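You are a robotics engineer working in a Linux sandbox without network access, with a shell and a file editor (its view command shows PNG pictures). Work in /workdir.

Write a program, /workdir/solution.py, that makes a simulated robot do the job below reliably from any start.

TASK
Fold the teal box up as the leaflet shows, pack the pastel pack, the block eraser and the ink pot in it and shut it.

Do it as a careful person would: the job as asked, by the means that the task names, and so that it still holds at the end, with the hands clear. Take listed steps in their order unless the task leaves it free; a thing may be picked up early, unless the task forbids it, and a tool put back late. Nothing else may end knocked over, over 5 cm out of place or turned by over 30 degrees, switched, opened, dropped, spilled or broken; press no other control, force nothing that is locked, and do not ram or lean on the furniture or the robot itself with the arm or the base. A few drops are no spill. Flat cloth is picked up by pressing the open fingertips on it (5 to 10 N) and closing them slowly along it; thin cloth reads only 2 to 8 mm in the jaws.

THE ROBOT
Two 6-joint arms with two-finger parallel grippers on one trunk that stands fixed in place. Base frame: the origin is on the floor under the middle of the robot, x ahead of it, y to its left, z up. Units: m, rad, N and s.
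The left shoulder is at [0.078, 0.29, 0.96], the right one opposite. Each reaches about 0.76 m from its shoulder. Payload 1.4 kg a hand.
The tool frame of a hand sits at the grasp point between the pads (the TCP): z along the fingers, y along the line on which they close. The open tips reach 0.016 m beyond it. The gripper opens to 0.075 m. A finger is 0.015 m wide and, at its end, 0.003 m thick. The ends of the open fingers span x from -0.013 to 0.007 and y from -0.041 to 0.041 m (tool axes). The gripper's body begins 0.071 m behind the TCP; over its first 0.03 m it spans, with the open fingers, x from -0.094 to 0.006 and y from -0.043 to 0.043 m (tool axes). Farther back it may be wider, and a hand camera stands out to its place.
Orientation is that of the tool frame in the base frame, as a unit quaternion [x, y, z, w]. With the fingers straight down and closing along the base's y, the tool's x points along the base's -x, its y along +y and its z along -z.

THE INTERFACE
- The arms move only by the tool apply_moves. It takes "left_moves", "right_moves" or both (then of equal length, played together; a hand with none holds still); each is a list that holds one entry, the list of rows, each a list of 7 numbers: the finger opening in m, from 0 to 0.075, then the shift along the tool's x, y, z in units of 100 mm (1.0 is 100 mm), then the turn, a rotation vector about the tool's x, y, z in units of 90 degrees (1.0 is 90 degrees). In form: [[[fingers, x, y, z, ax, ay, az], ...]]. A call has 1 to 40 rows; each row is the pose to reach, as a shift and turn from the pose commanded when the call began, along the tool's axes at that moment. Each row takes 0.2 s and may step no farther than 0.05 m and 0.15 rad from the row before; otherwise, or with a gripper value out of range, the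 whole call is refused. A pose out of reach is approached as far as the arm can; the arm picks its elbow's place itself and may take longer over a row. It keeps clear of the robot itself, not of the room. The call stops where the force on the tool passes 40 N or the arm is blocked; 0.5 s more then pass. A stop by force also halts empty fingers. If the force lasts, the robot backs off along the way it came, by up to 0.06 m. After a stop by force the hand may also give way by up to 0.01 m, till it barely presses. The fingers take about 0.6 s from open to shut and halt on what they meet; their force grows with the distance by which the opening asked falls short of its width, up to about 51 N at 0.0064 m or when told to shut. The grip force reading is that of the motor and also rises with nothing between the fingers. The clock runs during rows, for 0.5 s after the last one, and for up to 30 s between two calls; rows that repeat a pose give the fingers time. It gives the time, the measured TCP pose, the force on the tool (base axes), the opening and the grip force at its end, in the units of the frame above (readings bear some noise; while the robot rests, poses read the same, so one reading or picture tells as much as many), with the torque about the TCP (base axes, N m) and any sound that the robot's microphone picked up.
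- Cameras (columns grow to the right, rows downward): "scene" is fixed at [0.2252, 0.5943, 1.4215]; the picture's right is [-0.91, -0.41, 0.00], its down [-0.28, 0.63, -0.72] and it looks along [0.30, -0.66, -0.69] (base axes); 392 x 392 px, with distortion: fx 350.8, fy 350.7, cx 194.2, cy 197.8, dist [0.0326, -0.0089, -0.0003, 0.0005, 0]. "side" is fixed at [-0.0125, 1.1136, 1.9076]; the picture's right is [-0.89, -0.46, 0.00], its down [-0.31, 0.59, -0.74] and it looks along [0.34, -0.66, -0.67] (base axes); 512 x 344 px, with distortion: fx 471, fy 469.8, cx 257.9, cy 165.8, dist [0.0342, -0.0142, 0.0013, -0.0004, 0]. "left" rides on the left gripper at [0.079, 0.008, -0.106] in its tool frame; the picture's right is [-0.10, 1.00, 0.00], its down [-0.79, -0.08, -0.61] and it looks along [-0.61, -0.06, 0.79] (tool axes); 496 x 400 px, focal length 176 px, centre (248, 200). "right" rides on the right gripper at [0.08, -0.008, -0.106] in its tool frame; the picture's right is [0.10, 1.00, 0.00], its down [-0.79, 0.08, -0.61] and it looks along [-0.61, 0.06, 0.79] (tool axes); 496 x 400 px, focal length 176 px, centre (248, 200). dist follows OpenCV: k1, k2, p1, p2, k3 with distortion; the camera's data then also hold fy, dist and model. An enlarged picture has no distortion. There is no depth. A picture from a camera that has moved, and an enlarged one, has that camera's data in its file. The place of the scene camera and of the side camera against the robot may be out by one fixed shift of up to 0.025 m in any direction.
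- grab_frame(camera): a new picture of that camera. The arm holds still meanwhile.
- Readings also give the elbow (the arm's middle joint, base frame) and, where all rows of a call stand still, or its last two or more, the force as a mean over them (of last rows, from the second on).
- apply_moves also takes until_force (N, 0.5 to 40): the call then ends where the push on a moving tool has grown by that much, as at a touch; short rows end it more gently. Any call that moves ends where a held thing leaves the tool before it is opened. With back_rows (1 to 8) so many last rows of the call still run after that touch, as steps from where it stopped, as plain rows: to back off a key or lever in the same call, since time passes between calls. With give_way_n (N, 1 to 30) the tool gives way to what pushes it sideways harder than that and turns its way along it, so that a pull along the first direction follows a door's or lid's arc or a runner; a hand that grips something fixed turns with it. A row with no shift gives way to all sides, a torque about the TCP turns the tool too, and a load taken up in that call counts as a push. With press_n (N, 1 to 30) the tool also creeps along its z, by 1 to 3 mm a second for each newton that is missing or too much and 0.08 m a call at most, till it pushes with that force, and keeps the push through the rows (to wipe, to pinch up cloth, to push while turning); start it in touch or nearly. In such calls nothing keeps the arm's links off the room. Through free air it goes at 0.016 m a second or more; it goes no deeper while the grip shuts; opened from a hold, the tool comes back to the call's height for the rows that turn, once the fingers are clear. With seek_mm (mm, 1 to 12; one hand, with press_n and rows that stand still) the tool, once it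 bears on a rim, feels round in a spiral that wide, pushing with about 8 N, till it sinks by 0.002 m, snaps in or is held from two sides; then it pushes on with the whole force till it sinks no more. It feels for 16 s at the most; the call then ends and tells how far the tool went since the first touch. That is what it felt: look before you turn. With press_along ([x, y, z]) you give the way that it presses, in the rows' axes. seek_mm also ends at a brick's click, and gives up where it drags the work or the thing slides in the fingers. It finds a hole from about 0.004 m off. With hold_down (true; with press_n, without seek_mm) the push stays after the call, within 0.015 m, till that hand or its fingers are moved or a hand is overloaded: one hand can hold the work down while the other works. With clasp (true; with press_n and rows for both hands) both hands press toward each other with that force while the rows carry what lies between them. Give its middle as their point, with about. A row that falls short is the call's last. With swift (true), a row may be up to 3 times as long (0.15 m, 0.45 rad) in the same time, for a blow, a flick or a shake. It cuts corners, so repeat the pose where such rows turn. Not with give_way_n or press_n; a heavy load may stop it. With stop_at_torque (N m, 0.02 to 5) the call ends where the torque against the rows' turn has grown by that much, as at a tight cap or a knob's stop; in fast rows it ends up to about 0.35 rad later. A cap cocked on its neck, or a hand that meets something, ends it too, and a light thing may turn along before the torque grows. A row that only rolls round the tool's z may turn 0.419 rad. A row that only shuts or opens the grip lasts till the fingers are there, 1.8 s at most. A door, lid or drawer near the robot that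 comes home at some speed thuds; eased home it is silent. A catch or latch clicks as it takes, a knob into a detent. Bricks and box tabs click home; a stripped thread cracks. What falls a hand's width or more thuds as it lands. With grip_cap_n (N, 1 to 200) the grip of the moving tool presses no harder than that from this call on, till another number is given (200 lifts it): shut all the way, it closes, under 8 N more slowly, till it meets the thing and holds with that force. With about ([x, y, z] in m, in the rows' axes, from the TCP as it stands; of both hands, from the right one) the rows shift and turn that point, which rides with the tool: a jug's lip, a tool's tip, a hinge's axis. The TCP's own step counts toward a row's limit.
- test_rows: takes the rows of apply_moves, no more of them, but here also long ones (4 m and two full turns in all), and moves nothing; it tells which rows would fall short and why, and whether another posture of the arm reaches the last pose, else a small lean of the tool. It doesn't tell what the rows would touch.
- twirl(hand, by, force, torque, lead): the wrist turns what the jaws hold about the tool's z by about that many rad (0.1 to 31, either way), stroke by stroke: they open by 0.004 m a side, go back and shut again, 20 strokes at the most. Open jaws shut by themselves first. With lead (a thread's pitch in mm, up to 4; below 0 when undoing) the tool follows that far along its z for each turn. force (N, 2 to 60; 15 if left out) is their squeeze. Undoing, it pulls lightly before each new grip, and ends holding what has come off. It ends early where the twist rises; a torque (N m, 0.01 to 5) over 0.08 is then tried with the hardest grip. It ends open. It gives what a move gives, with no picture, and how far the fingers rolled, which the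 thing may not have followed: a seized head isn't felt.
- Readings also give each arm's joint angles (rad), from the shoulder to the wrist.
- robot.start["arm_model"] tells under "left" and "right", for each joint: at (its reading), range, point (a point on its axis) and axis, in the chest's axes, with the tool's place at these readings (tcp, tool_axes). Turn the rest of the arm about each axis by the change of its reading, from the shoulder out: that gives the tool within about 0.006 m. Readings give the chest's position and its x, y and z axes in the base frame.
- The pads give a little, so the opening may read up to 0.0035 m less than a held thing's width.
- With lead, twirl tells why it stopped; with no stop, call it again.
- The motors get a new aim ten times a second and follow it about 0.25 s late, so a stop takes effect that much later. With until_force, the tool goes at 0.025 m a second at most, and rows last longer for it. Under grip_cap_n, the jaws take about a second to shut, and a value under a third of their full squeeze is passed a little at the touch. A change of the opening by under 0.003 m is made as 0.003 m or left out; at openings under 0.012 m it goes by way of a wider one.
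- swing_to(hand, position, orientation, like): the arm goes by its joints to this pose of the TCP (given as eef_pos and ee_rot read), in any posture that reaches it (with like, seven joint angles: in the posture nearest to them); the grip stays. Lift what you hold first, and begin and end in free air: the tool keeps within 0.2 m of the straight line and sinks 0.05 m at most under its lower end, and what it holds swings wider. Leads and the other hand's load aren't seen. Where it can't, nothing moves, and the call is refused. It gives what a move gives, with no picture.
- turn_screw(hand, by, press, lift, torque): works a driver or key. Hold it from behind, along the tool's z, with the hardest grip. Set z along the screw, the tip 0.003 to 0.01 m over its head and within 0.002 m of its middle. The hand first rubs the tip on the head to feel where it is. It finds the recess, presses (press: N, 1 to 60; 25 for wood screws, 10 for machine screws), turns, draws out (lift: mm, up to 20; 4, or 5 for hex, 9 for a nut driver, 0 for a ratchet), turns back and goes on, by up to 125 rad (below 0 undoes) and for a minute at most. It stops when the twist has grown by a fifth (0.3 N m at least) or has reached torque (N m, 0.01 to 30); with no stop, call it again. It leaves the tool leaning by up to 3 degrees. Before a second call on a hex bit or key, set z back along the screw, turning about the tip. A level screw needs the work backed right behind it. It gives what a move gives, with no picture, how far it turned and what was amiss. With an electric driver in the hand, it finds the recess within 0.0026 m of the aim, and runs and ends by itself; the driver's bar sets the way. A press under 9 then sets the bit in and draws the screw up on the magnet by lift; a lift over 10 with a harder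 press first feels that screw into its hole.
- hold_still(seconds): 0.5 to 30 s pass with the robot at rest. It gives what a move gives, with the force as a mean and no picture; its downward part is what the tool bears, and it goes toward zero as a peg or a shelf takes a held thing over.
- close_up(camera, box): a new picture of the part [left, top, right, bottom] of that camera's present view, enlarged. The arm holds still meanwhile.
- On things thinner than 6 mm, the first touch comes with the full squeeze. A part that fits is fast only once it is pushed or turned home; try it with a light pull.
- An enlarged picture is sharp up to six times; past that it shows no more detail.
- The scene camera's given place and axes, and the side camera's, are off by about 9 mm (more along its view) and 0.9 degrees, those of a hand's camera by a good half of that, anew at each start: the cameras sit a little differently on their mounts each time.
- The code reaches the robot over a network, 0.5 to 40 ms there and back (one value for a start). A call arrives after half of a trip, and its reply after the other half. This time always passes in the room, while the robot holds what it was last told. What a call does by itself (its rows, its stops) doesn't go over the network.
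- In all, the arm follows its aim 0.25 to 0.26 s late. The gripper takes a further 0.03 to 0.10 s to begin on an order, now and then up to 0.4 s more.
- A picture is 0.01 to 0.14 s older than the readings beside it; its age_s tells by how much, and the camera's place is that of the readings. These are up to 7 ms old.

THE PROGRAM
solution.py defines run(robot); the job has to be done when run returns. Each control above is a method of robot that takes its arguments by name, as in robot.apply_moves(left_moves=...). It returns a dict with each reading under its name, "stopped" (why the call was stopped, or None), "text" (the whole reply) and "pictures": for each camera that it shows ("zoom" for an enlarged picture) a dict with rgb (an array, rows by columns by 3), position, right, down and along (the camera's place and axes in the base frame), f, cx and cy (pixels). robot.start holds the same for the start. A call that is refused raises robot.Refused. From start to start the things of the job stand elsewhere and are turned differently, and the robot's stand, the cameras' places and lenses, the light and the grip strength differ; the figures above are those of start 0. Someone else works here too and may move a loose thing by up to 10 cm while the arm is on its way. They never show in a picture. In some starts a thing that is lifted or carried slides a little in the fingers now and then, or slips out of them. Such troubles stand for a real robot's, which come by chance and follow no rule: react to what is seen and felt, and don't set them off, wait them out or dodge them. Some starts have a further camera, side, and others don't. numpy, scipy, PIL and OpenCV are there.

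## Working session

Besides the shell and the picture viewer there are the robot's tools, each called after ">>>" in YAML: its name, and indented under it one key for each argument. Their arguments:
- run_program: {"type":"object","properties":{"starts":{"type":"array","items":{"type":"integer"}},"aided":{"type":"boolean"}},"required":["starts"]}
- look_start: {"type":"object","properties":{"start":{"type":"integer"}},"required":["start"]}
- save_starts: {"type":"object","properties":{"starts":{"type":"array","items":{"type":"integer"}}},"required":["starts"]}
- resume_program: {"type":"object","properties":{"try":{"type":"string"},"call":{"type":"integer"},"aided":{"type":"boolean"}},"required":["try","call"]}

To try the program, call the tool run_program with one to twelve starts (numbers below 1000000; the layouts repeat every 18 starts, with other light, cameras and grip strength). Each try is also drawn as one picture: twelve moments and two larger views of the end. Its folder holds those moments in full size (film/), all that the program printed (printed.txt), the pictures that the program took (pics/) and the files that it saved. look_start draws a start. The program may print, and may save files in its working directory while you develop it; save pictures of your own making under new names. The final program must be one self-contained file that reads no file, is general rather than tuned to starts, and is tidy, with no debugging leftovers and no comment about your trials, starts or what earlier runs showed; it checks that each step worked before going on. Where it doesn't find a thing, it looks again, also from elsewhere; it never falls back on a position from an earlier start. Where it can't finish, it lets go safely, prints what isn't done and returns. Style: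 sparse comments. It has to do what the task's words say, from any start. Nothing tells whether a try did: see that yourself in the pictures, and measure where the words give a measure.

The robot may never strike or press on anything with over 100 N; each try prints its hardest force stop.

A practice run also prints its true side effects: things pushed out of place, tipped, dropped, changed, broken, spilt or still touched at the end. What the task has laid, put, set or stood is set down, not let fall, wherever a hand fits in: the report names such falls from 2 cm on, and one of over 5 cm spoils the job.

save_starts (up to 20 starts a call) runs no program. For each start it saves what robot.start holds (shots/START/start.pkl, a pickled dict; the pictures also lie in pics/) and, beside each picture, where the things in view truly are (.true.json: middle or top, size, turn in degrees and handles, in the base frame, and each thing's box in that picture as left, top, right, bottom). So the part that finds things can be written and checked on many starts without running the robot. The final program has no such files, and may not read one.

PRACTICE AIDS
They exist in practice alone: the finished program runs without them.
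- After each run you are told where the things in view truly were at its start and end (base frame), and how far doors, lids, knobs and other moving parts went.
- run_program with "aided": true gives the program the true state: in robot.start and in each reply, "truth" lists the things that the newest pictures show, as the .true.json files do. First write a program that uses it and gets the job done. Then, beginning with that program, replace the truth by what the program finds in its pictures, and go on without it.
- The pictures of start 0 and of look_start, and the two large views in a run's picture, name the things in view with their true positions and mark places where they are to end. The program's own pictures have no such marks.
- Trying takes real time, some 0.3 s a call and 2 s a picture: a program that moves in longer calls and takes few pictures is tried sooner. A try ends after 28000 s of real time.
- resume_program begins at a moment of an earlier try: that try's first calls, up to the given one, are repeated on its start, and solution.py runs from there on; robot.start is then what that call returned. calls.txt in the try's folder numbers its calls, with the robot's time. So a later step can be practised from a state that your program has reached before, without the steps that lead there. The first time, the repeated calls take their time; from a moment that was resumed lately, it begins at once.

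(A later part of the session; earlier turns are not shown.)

```bash
cd /workdir && ls -la && wc -l src/*.py
```

```text
total 140
drwxr-xr-x  9 agent agent  4096 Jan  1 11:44 .
drwxr-xr-x 22 root  root   4096 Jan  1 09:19 ..
drwxr-xr-x  2 agent agent  4096 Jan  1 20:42 dev
drwxr-xr-x  2 agent agent  4096 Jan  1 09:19 pics
drwxr-xr-x 91 agent agent  4096 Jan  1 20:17 runs
drwxr-xr-x 20 agent agent  4096 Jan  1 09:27 shots
-rw-r--r--  1 agent agent 92592 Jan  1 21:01 solution.py
drwxr-xr-x  2 agent agent  4096 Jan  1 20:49 src
drwxr-xr-x  3 agent agent  4096 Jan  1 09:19 start0
drwxr-xr-x  4 agent agent  4096 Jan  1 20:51 tmp
   68 src/a_math.py
  255 src/b_model.py
  293 src/c_arm.py
  280 src/d_cell.py
  814 src/e_job.py
   79 src/h_dev.py
 1789 total
```

```bash
cd /workdir && cat src/a_math.py src/b_model.py
```

```text
"""Folds the teal mailer box, packs three things in it and shuts it.

Most places are given in the box's frame: origin under the middle of its floor,
U toward the lid, V to the left, UP upward. Lengths are in m, angles in degrees.
"""
import itertools
import re
from functools import partial

import cv2
import numpy as np
from scipy.ndimage import map_coordinates
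from scipy.optimize import minimize
from scipy.spatial.transform import Rotation

U, V, UP = np.eye(3)
ZERO = np.zeros(3)
DOWN = np.diag([-1.0, 1.0, -1.0])


class Trouble(Exception):
    """A step can't go on as planned."""


def vec(*values):
    return np.array(values, float)


def norm(x):
    return np.linalg.norm(x, axis=-1)


def turn(axis, degrees):
    (x, y, z), t = axis, np.radians(degrees)
    k = np.array([[0, -z, y], [z, 0, -x], [-y, x, 0]])
    return np.eye(3) + np.sin(t) * k + (1 - np.cos(t)) * k @ k


def rotvec(R):
    return Rotation.from_matrix(R).as_rotvec()


def slerp(A, B, t):
    return A @ Rotation.from_rotvec(rotvec(A.T @ B) * t).as_matrix()


def frame(R, p):
    T = np.eye(4)
    T[:3, :3], T[:3, 3] = R, p
    return T


def apply(T, points):
    return points @ T[:3, :3].T + T[:3, 3]


def lattice(*axes):
    return np.array(list(itertools.product(*axes)), float)


def bearing(x, y):
    return np.degrees(np.arctan2(y, x))


def wrap(degrees, period=360):
    return (degrees + period / 2) % period - period / 2


# ---------------------------------------------------------------- the blank

HALF = 0.0015
SIDES = {1: 'left ', -1: 'right '}
WOOD = vec(0.2, 0.31)
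SLOT = np.array([(-60, 37.5), (-55.3, 37.5), (-55.3, 74.5), (-60, 74.5)]) / 1e3


def cut_pattern():
    """Each panel's parent, hinge (point and axis) and outline on the flat blank, in mm."""
    panels = {}
    for name, parent, u0, v0, u1, v1 in [
            ('floor', None, -64, 101.5, 64, 101.5), ('front', 'floor', -64, 102.5, -107.3, 102.5),
            ('top', 'front', -107.3, 98.5, -113.7, 98.5), ('inner', 'top', -113.7, 98, -153.8, 98),
            ('back', 'floor', 64, 101.5, 107.3, 101.5), ('lid', 'back', 107.3, 97, 225, 97),
            ('flap', 'lid', 225, 91, 257, 80.5)]:
        panels[name] = parent, (u0, 0), -np.sign(u0) * V, [(u0, v0), (u1, v1), (u1, -v1), (u0, -v0)]
    for s, n in SIDES.items():
        for name, parent, (u, v), axis, outline in [
                ('side', 'floor', (0, 101.5), s * U, [(-60.5, 101.5), (-60.5, 145), (60.5, 145), (60.5, 101.5)]),
                ('front ear', n + 'side', (-60.5, 124), V,
                 [(-60.5, 105), (-115, 105), (-115, 133), (-95, 143), (-60.5, 143)]),
                ('back ear', n + 'side', (60.5, 124), -V,
                 [(60.5, 105), (60.5, 143), (90, 143), (108.5, 133), (108.5, 105)]),
                ('tab', 'inner', (-153.8, 56), V, [(-153.8, 39), (-156.8, 41), (-156.8, 72), (-153.8, 74)]),
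                ('wing', 'lid', (170, 97), s * U,
                 [(110.7, 97), (114, 105.5), (121, 114.3), (133, 123.7), (149, 131.5), (201, 131.5), (215, 97)])]:
            panels[n + name] = parent, (u, s * v), axis, [(a, s * b) for a, b in outline]
    return panels


def inside(points, polygon):
    edge = np.roll(polygon, -1, 0) - polygon
    normal = np.c_[-edge[:, 1], edge[:, 0]]
    return (points @ normal.T >= (normal * polygon).sum(1)).all(-1)


def anticlockwise(polygon):
    (x, y), (nx, ny) = polygon.T, np.roll(polygon, -1, 0).T
    return polygon if (x * ny - y * nx).sum() > 0 else polygon[::-1]


class Blank:
    """The jointed model of the box and the edges of it that a camera sees."""

    def __init__(self):
        panels = cut_pattern()
        self.names = list(panels)
        self.parent = {k: p[0] for k, p in panels.items()}
        self.pivot = {k: vec(*p[1], 0) / 1e3 for k, p in panels.items()}
        self.axis = {k: p[2] for k, p in panels.items()}
        self.polygon = {k: anticlockwise(np.array(p[3]) / 1e3) for k, p in panels.items()}
        slots = [('floor', anticlockwise(SLOT * [1, s])[::-1]) for s in SIDES]
        samples = []
        for name, polygon in list(self.polygon.items()) + slots:
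            joined = [self.polygon[k] for k in self.names if self.parent[k] == name or self.parent[name] == k]
            for a, b in zip(polygon, np.roll(polygon, -1, 0)):
                count, along = max(1, int(norm(b - a) / 0.004)), (b - a) / norm(b - a)
                for p in a + np.outer((np.arange(count) + 0.5) / count, b - a):
                    crease = any(inside(p + 2e-4 * vec(along[1], -along[0]), other) for other in joined)
                    samples += [[*p, 0, *along, 0, self.names.index(name), face] for face in ([0] if crease else SIDES)]
        samples = np.array(samples)
        self.point, self.along = samples[:, :3], samples[:, 3:6]
        self.owner, self.face = samples[:, 6].astype(int), samples[:, 7]

    def frames(self, angles):
        out = {'floor': frame(np.eye(3), HALF * UP)}
        for name in self.names[1:]:
            R, pivot = turn(self.axis[name], angles.get(name, 0)), self.pivot[name]
            out[name] = out[self.parent[name]] @ frame(R, pivot - R @ pivot)
        return out

    def stack(self, angles):
        return np.array(list(self.frames(angles).values()))

    def branch(self, names):
        """Which panels move with these hinges."""
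        moved = set(names)
        for name in self.names:
            if self.parent[name] in moved:
                moved.add(name)
        return np.array([name in moved for name in self.names])

    def cloud(self, angles):
        T = self.stack(angles)[self.owner]
        return np.einsum('nij,nj->ni', T[:, :3, :3], self.point) + T[:, :3, 3]

    def surface(self, angles):
        grid = lattice(np.arange(-0.15, 0.26, 0.0202), np.arange(-0.14, 0.145, 0.02), [0])
        return np.vstack([apply(T, grid[inside(grid[:, :2], self.polygon[k])]) for k, T in self.frames(angles).items()])

    def depth(self, frames, rays, skip):
        depth = np.full(len(rays), np.inf)
        for i, (T, polygon) in enumerate(zip(frames, self.polygon.values())):
            R, t = T[:3, :3], T[:3, 3]
            normal = R[:, 2] * -np.sign(R[:, 2] @ t)
            k = (t @ normal + HALF) / np.minimum(rays @ normal, -1e-9)
            hit = inside((rays * k[:, None] - t) @ R[:, :2], polygon) & (k > 0) & (skip != i)
            depth[hit] = np.minimum(depth[hit], k[hit])
        return depth

    def outline(self, T, angles, focal):
        """Where teal ends in a view: panel, place on it, place before the camera, outward direction."""
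        frames = T @ self.stack(angles)
        R = frames[self.owner, :3, :3]
        P = np.einsum('nij,nj->ni', R, self.point) + frames[self.owner, :3, 3]
        along, normal = np.einsum('nij,nj->ni', R, self.along), R[:, :, 2]
        out, distance = np.cross(along, normal), norm(P)
        ray, pixel = P / distance[:, None], distance[:, None] / focal
        facing, cut = -(normal * ray).sum(1), self.face != 0
        own = np.where(cut, facing * self.face, abs(facing)) > 0.08
        bare = cut & (-(out * ray).sum(1) * 2 * HALF > 0.7 * pixel[:, 0])
        normal = normal * self.face[:, None]
        across = np.cross(along, ray)
        across *= (np.sign((across * np.where(bare[:, None], -normal, out)).sum(1)) / (norm(across) + 1e-9))[:, None]
        shift = HALF * np.where(cut[:, None], normal, across)
        P = P + shift
        inner, outer = ((self.depth(frames, P + k * pixel * across, self.owner) - 1) * distance for k in (-1.5, 2))
        bare &= outer > 0.002
        keep = np.where(own, (inner > -0.001) & (bare | np.isinf(outer)), bare & (inner > 0.002) & np.isfinite(inner))
        keep &= P[:, 2] > 0.02
        for F in frames:
            if abs(F[:3, 2] @ F[:3, 3]) < 0.012:
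                keep &= bare & np.isfinite(self.depth(frames, P - 4 * pixel * across, -1)) | (
                    abs((P - F[:3, 3]) @ F[:3, 2]) > 0.004)
        local = self.point[keep] + np.einsum('nji,nj->ni', R[keep], shift[keep])
        return self.owner[keep], local, P[keep], across[keep]


class View:
    """A picture with its lens."""

    def __init__(self, picture):
        self.rgb, self.focal = picture['rgb'], picture['f']
        self.centre = vec(picture['cx'], picture['cy']) - 0.5
        self.scale = vec(self.focal, picture.get('fy', self.focal))
        self.bend = picture.get('dist', [0, 0])
        axes = np.array([picture['right'], picture['down'], picture['along']]).T
        self.pose = frame(Rotation.from_matrix(axes).as_matrix(), picture['position'])
        self.smooth = cv2.GaussianBlur(self.rgb.astype('f4'), (0, 0), 0.6)
        self.grey = self.smooth.mean(2)
        self.tint = self.smooth[..., 1:].mean(2) - self.smooth[..., 0]
        self.teal = self.tint / (self.grey + 20)
        card = self.teal > 0.3
        level, hue = np.median([self.grey[card], self.teal[card]], 1) if card.sum() > 50 else (100, 0.5)
        self.teal += 0.5 * (0.5 - hue)
        dull = (abs(self.teal) < 0.17) | (self.grey < 0.36 * level) & (self.teal < 0.3)
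        chroma = -np.diff(np.log(self.smooth + 12))
        table = (abs(chroma - WOOD) < 0.13).all(2) & (self.grey > 60)
        usual, light = (np.median(chroma[table], 0), np.median(self.grey[table])) if table.sum() > 500 else (WOOD, 140)
        a, b = (chroma - usual).transpose(2, 0, 1)
        wood = (abs(a) < 0.07) & (abs(b) < 0.13) & (self.grey > 45)
        self.colour = dict(wood=wood, dark=(dull | (self.grey < 0.62 * light)) & (self.teal < 0.3),
                           yellow=(a < 0.13) & (a > -0.3) & (b > 0.27), pink=(a > 0.05) & (b < -0.33),
                           red=(a > 0.55) & (abs(b + 0.15) < 0.2) & (self.smooth[..., 0] > 60))
        hiding = (dull | self.colour['yellow'] | self.colour['pink']).astype('u1')
        self.blocked = cv2.dilate(cv2.morphologyEx(hiding, cv2.MORPH_OPEN, np.ones((5, 5))), np.ones((5, 5))) > 0

    def pixel(self, P):
        x = P[..., :2] / np.maximum(P[..., 2:], 1e-3)
        r2 = np.minimum((x * x).sum(-1, keepdims=True), 1)
        return x * (1 + self.bend[0] * r2 + self.bend[1] * r2 * r2) * self.scale + self.centre

    def edges(self, P, across, reach):
        """Seeks the nearest end of teal across each point, within reach pixels."""
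        at = self.pixel(P)
        way = self.pixel(P + 1e-4 * across) - at
        way /= norm(way)[:, None] + 1e-12
        size = np.array(self.teal.shape[::-1])
        col, row = np.clip(np.round(at).astype(int), 0, size - 1).T
        usable = (at > 3).all(1) & (at < size - 4).all(1) & ~self.blocked[row, col]
        steps = np.arange(-reach - 2, reach + 2.1, 0.5)
        lines = (at[:, None] + steps[None, :, None] * way[:, None]).transpose(2, 0, 1)[::-1]
        teal, tint = (map_coordinates(a, lines, order=1, mode='nearest') for a in (self.teal, self.tint))
        drop = tint[:, 3:-5] - tint[:, 5:-3]
        good = (teal[:, :-8] > 0.25) & (teal[:, 1:-7] - teal[:, 7:-1] > 0.25)
        good &= map_coordinates(self.blocked, lines[:, :, 4:-4], order=0, mode='nearest') == 0
        good[:, 1:-1] &= (drop[:, 1:-1] >= drop[:, :-2]) & (drop[:, 1:-1] > drop[:, 2:])
        good[:, [0, -1]] = False
        i, j = np.arange(len(at)), np.argmin(np.where(good, abs(steps[4:-4]), 1e3), 1).clip(1, drop.shape[1] - 2)
        a, b, c = drop[i, j - 1], drop[i, j], drop[i, j + 1]
        off = steps[4:-4][j] + 0.25 * np.clip((c - a) / np.maximum(2 * b - a - c, 1e-6), -1, 1)
        return at, way, off, usable, usable & good[i, j]

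    def fingertip(self, guess, reach=22, zoom=4):
        grey = cv2.GaussianBlur(self.rgb.astype('f4').max(2), (0, 0), 0.5)
        patch = cv2.getRectSubPix(grey, (2 * reach, 2 * reach), tuple(map(float, guess)))
        patch = cv2.resize(patch, None, fx=zoom, fy=zoom, interpolation=cv2.INTER_CUBIC)
        band = reach * zoom // 2
        dark, light = np.percentile(patch[-band:], 12), np.median(patch[:band])
        count, label = cv2.connectedComponents((patch < dark + min(0.5 * (light - dark), 45)).astype('u1'))
        rooted = np.bincount(label[-1], minlength=count)
        rooted[0] = 0
        rows, cols = np.nonzero(label == rooted.argmax())
        if light < 1.35 * dark + 10 or rooted.max() == 0 or rows.min() < 2:
            return None
        end = rows < rows.min() + 0.16 * band
        return guess + vec(cols[end].mean() + 0.5, rows.min()) / zoom - reach


class Thing:
    """A block to be packed, known by its size and by the colour of itself or of its cap."""

    def __init__(self, name, size, colour, slot, cap=None):
        self.name, self.size, self.colour, self.slot = name, vec(*size), colour, vec(*slot, 2 * HALF)
        self.body = self.mark = self.size * lattice((-0.5, 0.5), (-0.5, 0.5), (0, 1))
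        if cap:
            radius, low = cap
            self.mark = np.array([turn(UP, a) @ vec(radius, 0, z) for a in range(0, 360, 30) for z in (low, size[2])])
            self.body = np.minimum(self.body, vec(1, 1, low))
        self.pose, self.packed = None, False

    def seek(self, view, T, level):
        """How well, and in what pose, the thing explains a blot of its colour. T leads from the base to the camera."""
        mask = cv2.morphologyEx(view.colour[self.colour].astype('u1'), cv2.MORPH_CLOSE, np.ones((5, 5)))
        back, best = np.linalg.inv(T), (0, None)
        for contour in cv2.findContours(mask, cv2.RETR_EXTERNAL, cv2.CHAIN_APPROX_NONE)[0]:
            hull = cv2.convexHull(contour)
            ray = back[:3, :3] @ np.r_[(contour.mean((0, 1)) - view.centre) / view.scale, 1]
            start = back[:3, 3] + ray * (level + self.mark[:, 2].mean() - back[2, 3]) / min(ray[2], -0.05)
            if cv2.contourArea(hull) > 8 and ray[2] < -0.1 and 0.1 < start[0] < 0.85 and abs(start[1]) < 0.5:
                best = max(best, self.explain(view, T, hull, vec(*start[:2], level)), key=lambda fit: fit[0])
        return best

    def explain(self, view, T, hull, start):
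        def pose(x):
            return frame(turn(UP, 4 * x[2]), start + vec(x[0], x[1], 0) / 1e3)

        def outline(points, x):
            return cv2.convexHull(view.pixel(apply(T @ pose(x), points)).astype('f4'))[:, 0]

        def cover(polygon, grown=0):
            edge = np.roll(polygon, -1, 0) - polygon
            normal = np.c_[-edge[:, 1], edge[:, 0]] / (norm(edge)[:, None] + 1e-9)
            return np.clip((grid @ normal.T - (normal * polygon).sum(1)).min(1) + 0.5 + grown, 0, 1)

        def cost(x):
            return -sum(cover(outline(points, x)) @ votes for points, votes in parts)

        if not 0.25 < cv2.contourArea(hull) / cv2.contourArea(outline(self.mark, ZERO)) < 2:
            return 0, None
        shown = view.pixel(apply(T, start + 0.75 * self.size[1] * lattice((-1, 1), (-1, 1), (0, 0.6))))
        low, high = np.clip([shown.min(0), shown.max(0)], 0, view.grey.shape[::-1]).astype(int)
        grid = lattice(*map(range, low, high)).astype(int)
        own, dark = cover(hull[:, 0], 0.8), view.colour['dark'][grid[:, 1], grid[:, 0]]
        parts = [(self.mark, np.maximum(2 * own - 1, 0.7 * dark - 1))]
        if self.body is not self.mark:
            parts.append((self.body, np.maximum(own, dark) - 0.5))
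        guess = min((vec(0, 0, a / 4) for a in range(0, 180, 10)), key=cost)
        x = minimize(cost, guess, method='Nelder-Mead',
                     options=dict(initial_simplex=guess + 3 * np.eye(4, 3), xatol=0.1, fatol=0.1)).x
        mark, body = cover(outline(self.mark, x)), cover(outline(self.body, x))
        return mark @ own / (np.maximum(mark, own).sum() + 1) * (body @ np.maximum(own, dark)) / (body.sum() + 1), pose(x)
```

```bash
cd /workdir && cat src/c_arm.py
```

```text
# ---------------------------------------------------------------- the arms

JOINTS = [0, 1, 3, 4, 5, 6]
STIFFNESS = vec(80, 80, 80, 10, 10, 10)
FRICTION = vec(3.5, 20, 11, 14, 12, 10) / 1e3
JOLT = vec(8, 12, 18, 25, 25, 20) / 1e3
TIP = 0.016
HULL = np.r_[lattice((-94, 6), (-50, 50), (-71, -110)), lattice((-80, -8), (-36, 36), (-160, -220)),
             lattice((60, 100), (-22, 22), (-90, -130))] / 1e3
BALLS = np.array([(x, y, -90, 30) for x in (-70, -20) for y in (-28, 28)] + [
    (-45, 0, -185, 42), (-45, 0, -50, 25), (-15, 0, -45, 22), (-10, 0, -10, 16), (35, 0, -120, 18), (80, 0, -108, 26)]) / 1e3
EASE = dict(push=ZERO, bias=np.zeros(6))


def backed(pose, depth=0.035):
    p, R = pose
    return p - depth * R[:, 2], R


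def raised(pose, height):
    return pose[0] + height * UP, pose[1]


def trail(poses, **options):
    return [dict(p=p, R=R, **options) for p, R in poses]


def spare(points, pose, gap):
    """How far a hand, with its fingertips at this pose, keeps from some points."""
    x, y, z = ((points - pose[0]) @ pose[1]).T
    fingers = z, x - 0.007, (1.3 * z - x - 0.005) / 1.64, -x - 0.097, abs(y) - gap / 2 - 0.003 + 0.28 * z.clip(-0.09)
    body, camera = (z + 0.087, abs(x + 0.044) - 0.053, abs(y) - 0.07), (z + 0.1, abs(x - 0.05) - 0.05, abs(y) - 0.025)
    return min(np.max(part, 0).min() for part in (fingers, body, camera))


class Chain:
    """One arm's kinematics."""

    def __init__(self, model, chest):
        self.rest, self.limits, self.point, self.axis = (
            np.array(model[key])[JOINTS] for key in ('at', 'range', 'point', 'axis'))
        self.point += chest
        self.axis /= norm(self.axis)[:, None]
        self.tcp = np.array(model['tcp']) + chest
        self.tool = Rotation.from_matrix(np.array(model['tool_axes']).T).as_matrix()

    def joints(self, q):
        """The TCP's place and axes, and each joint's."""
        R, t, points, axes = np.eye(3), ZERO, [], []
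        for point, axis, angle in zip(self.point, self.axis, np.degrees(q - self.rest)):
            points.append(R @ point + t)
            axes.append(R @ axis)
            R = R @ turn(axis, angle)
            t = points[-1] - R @ point
        return R @ self.tcp + t, R @ self.tool, np.array(points), np.array(axes)

    def forward(self, q):
        """The TCP's place, axes and Jacobian."""
        p, R, points, axes = self.joints(q)
        return p, R, np.c_[np.cross(axes, p - points), axes].T

    def balls(self, q):
        """Centres and radii of balls that cover the forearm and the hand."""
        p, R, points, axes = self.joints(q)
        motor = points[4] + 0.045 * axes[4] * np.sign(axes[4] @ (points[4] - points[3]))
        arm = np.r_[np.linspace(points[2], points[3], 6), points[4:], [motor]]
        return np.r_[arm, p + BALLS[:, :3] @ R.T], np.r_[np.full(len(arm), 0.042), BALLS[:, 3]]

    def inverse(self, p, R, q, margin):
        weight = vec(1, 1, 1, 0.2, 0.2, 0.2)
        for _ in range(25):
            at, axes, J = self.forward(q)
            miss = np.r_[p - at, rotvec(R @ axes.T)] * weight
            if norm(miss) < 2e-5:
                break
            J = J * weight[:, None]
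            step = J.T @ np.linalg.solve(J @ J.T + 1e-4 * np.eye(6), miss)
            q, before = np.clip(q + step * min(1, 0.6 / abs(step).max()), *(self.limits + [margin, -margin]).T), q
            if abs(q - before).max() < 1e-5:
                break
        return q if norm(miss) < 1e-3 else None


class Hand:
    """One arm. Its soft joints are led by the load and the friction they have to overcome."""

    def __init__(self, cell, name, start):
        self.cell, self.name, self.side = cell, name, 1 if name == 'left' else -1
        self.chain = Chain(start['arm_model'][name], np.array(start['chest position']))
        self.read(start)
        self.finger, self.gap, self.grip, self.adrift = 0, self.opening, None, True
        self.resume()
        self.mount = np.linalg.inv(self.sent) @ View(start['pictures'][name]).pose
        self.looked_from = np.zeros(9)

    def read(self, reply):
        R = Rotation.from_quat(reply[self.name + '_ee_rot']).as_matrix()
        self.tool = frame(R, reply[self.name + '_eef_pos'])
        self.q = np.array(reply[self.name + '_joint angles'])[JOINTS]
        exact = self.chain.inverse(self.tool[:3, 3], R, self.q, -0.1)
        self.q = self.q if exact is None else exact
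        self.opening = reply[self.name + '_opening']

    def resume(self):
        """Starts afresh from where the hand is."""
        self.sent, self.told, self.aim = self.tool, self.q, self.q
        self.way, self.bias, self.push = np.zeros(6), np.zeros(6), ZERO

    def point(self, gap):
        """The working point: between the fingertips, or the inner face of one."""
        return vec(0, self.finger * gap / 2, TIP)

    def place(self, q, gap):
        p, R, J = self.chain.forward(q + self.cell.offset(self))
        T = np.linalg.inv(self.cell.box())
        lever = R @ self.point(gap)
        J = np.r_[T[:3, :3] @ (J[:3] + np.cross(J[3:].T, lever).T), T[:3, :3] @ J[3:]]
        return apply(T, p + lever), T[:3, :3] @ R, J

    @property
    def at(self):
        return self.place(self.q, self.opening)[0]

    @property
    def goal(self):
        return self.place(self.aim, self.gap)[:2]

    def solve(self, p, R, gap=0, near=None, margin=0.04):
        box, offset = self.cell.box(), self.cell.offset(self)
        p, R = apply(box, p - R @ self.point(gap)), box[:3, :3] @ R
        if near is None:
            near = self.chain.rest.copy()
            near[5] = 0
            here, axes, J = self.chain.forward(near)
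            shoulder = self.chain.point[0]
            swing = bearing(*(p - shoulder)[:2]) - bearing(*(here - shoulder)[:2])
            near[0] += np.radians(swing) * J[5, 0]
            near[5] = np.radians(wrap(bearing(*R[:2, 1]) - bearing(*axes[:2, 1]) - swing)) * J[5, 5]
        q = self.chain.inverse(p, R, near + offset, margin)
        return None if q is None else q - offset

    def command(self, gap, bias, push):
        """The joint angles and the opening to ask for, so that the hand gets to its aim and pushes there."""
        q = self.aim + self.way * FRICTION + bias + push @ self.place(self.aim, gap)[2][:3] / STIFFNESS
        return np.r_[np.clip(q, *(self.chain.limits + [0.02, -0.02]).T), gap if self.grip is None else self.grip]

    def rows_for(self, stop):
        p, R = self.goal
        to, axes = self.place(stop['q'], self.gap)[:2] if 'q' in stop else (stop.get('p', p), stop.get('R', R))
        return int(np.ceil(max(stop.get('rows', 1), norm(to - p) / stop.get('pace', 0.04),
                               norm(rotvec(R.T @ axes)) / 0.135, abs(stop.get('gap', self.gap) - self.gap) / 0.026,
                               norm(stop.get('push', self.push) - self.push) / 4)))

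    def expand(self, stop, count):
        """Joint commands that lead to a stop: p and R or q, gap, grip, bias and push."""
        (p, R), first, commands = self.goal, self.aim, []
        self.grip = stop.get('grip', self.grip)
        for t in np.arange(1, count + 1) / count:
            gap, bias, push = (old + t * (stop.get(key, old) - old)
                               for key, old in (('gap', self.gap), ('bias', self.bias), ('push', self.push)))
            if 'q' in stop:
                q = first + t * (stop['q'] - first)
            else:
                q = self.solve(p + t * (stop.get('p', p) - p), slerp(R, stop.get('R', R), t), gap, self.aim)
            if q is None:
                raise Trouble(f'the {self.name} hand does not reach')
            self.way, self.aim = np.clip(self.way + (q - self.aim) / 0.003, -1, 1), q
            commands.append(self.command(gap, bias, push))
        self.gap, self.bias, self.push = gap, bias, push
        return commands

    def strides(self, commands):
        """How many rows each command needs."""
        poses = [self.chain.forward(c[:6]) for c in [self.told] + commands]
        return [int(max(norm(b[0] - a[0]) / 0.048, norm(rotvec(a[1].T @ b[1])) / 0.144)) + 1
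                for a, b in zip(poses, poses[1:])]

    def rows(self, commands):
        back, rows = np.linalg.inv(self.sent), []
        for command in commands:
            p, R, _ = self.chain.forward(command[:6])
            self.sent, self.told = frame(R, p), command[:6]
            T = back @ self.sent
            rows.append([float(np.clip(command[6], 0, 0.075)), *(T[:3, 3] * 10).tolist(),
                         *(rotvec(T[:3, :3]) * 2 / np.pi).tolist()])
        return [rows]

    def go(self, *stops, **options):
        return self.cell.play({self: stops}, **options)

    def reaches(self, poses, gap=0, margin=0.1):
        """Whether the hand can come down to the first pose and go on through the others."""
        q = None
        for i, (p, R) in enumerate(poses):
            q = self.solve(p, R, gap, q, margin)
            if q is None or not self.clear(q) or self.apart(q) < 0.008 or i == 0 and self.above(p, R, gap, q, margin)[1] is None:
                return False
        return True

    def hull(self, q):
        p, R, _ = self.chain.forward(q + self.cell.offset(self))
        return p + HULL @ R.T

    def clear(self, q):
        """Whether the hand's body keeps off the table and the robot's trunk."""
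        p, R, _ = self.chain.forward(q)
        x, _, z = (p + HULL @ R.T).T
        return (self.hull(q)[:, 2] > self.cell.state[2] + 0.015).all() and ((x > 0.18) | (z > 0.875)).all()

    def apart(self, q):
        """The room left between this arm, at these joint angles, and the other."""
        other = self.cell.hands[-self.side]
        (a, r), (b, s) = (hand.chain.balls(at + self.cell.offset(hand)) for hand, at in ((self, q), (other, other.aim)))
        return (norm(a[:, None] - b) - r[:, None] - s).min()

    def above(self, p, R, gap, near, margin=0.04):
        """The lowest way out of a pose that clears the box."""
        rise = max(0, self.cell.height() + 0.03 - p[2])
        home = apply(np.linalg.inv(self.cell.box()), self.chain.point[0]) - p
        for share in 0, 0.3, 0.6, 1:
            up = p + rise * (UP + share * home * [1, 1, 0] / norm(home[:2]))
            q = self.solve(up, R, gap, near, margin)
            if q is not None:
                break
        return up, q

    def release(self, gap):
        """Stops that take the load off, and only then open the fingers."""
        return [EASE, dict(rows=2)] * int(norm(self.push) > 3) + [dict(EASE, gap=gap, grip=None, rows=3)]

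    def leave(self):
        """Stops that let go and lift the hand clear."""
        stops = [EASE] if self.grip is None else self.release(max(self.opening + 0.01, 0.02))
        (p, R), q = self.goal, self.aim
        up = self.above(p, R, self.gap, q, 0.06)[0]
        for to in np.linspace(p, up, int(norm(up - p) / 0.035) + 2)[1:] if norm(up - p) > 0.003 else []:
            q = self.solve(to, R, self.gap, q)
            if q is None:
                break
            stops.append(dict(q=q))
        return stops

    def route(self, p, R, gap, finger=0):
        self.finger = finger
        q = self.solve(p, R, gap)
        q = None if q is None else self.above(p, R, gap, q)[1]
        if q is None:
            raise Trouble(f'the {self.name} hand does not reach')
        return self.leave() + [dict(q=q, gap=gap), dict(p=p, R=R, pace=0.03)]

    def overhead(self, x, y):
        """The joint angles for a place high over the table, in the base frame."""
        back = np.linalg.inv(self.cell.box())
        poses = (self.solve(apply(back, vec(x, y, 0.98)), back[:3, :3] @ turn(V, -pitch) @ DOWN) for pitch in range(0, 60, 10))
        return next(q for q in poses if q is not None)

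    def parked(self):
        return self.overhead(0.28, self.side * 0.4)

    def park(self):
        if norm(self.aim - self.parked()) > 0.3:
            self.go(*self.leave(), dict(q=self.parked()))
        if self.adrift:
            self.cell.anchor(self, self.parked())

    def settle(self, within=0.003):
        """Works the hand onto its goal in free air."""
        for _ in range(3):
            p, _, J = self.place(self.aim, self.opening)
            miss = self.aim - self.q
            log('  settle', self.name[0], '%.1f' % (norm(self.at - p) * 1e3), mm(miss), ints(self.way)) if D.verbose else 0  #D
            if norm(self.at - p) < within and abs(miss).max() < 0.04:
                return
            off = abs(miss) * np.maximum(norm(J[:3].T), 0.05) > within / 3
            self.bias = self.bias + 0.6 * miss * (off & (miss * self.way > 0))
            self.way = np.where(off, np.sign(miss), self.way)
            self.go(dict(q=self.aim))

    def catch_up(self, free=None, gain=0.8):
        """Leans harder on the joints that trail; along the direction free, the goal gives way instead."""
        if free is not None:
            p, R = self.goal
            q = self.solve(p + free * ((self.at - p) @ free), R, self.gap, self.aim)
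            self.aim = self.aim if q is None else q
        return np.clip(self.bias + gain * (self.aim - self.q), -2.5 * JOLT, 2.5 * JOLT)

    def feel(self):
        """The push that the working point exerts, from how far the joints are held back."""
        J = self.place(self.q, self.opening)[2]
        strain = (self.told - self.q - self.way * FRICTION) / JOLT
        return np.linalg.lstsq((J[:3] / STIFFNESS / JOLT).T, strain, rcond=None)[0]
```

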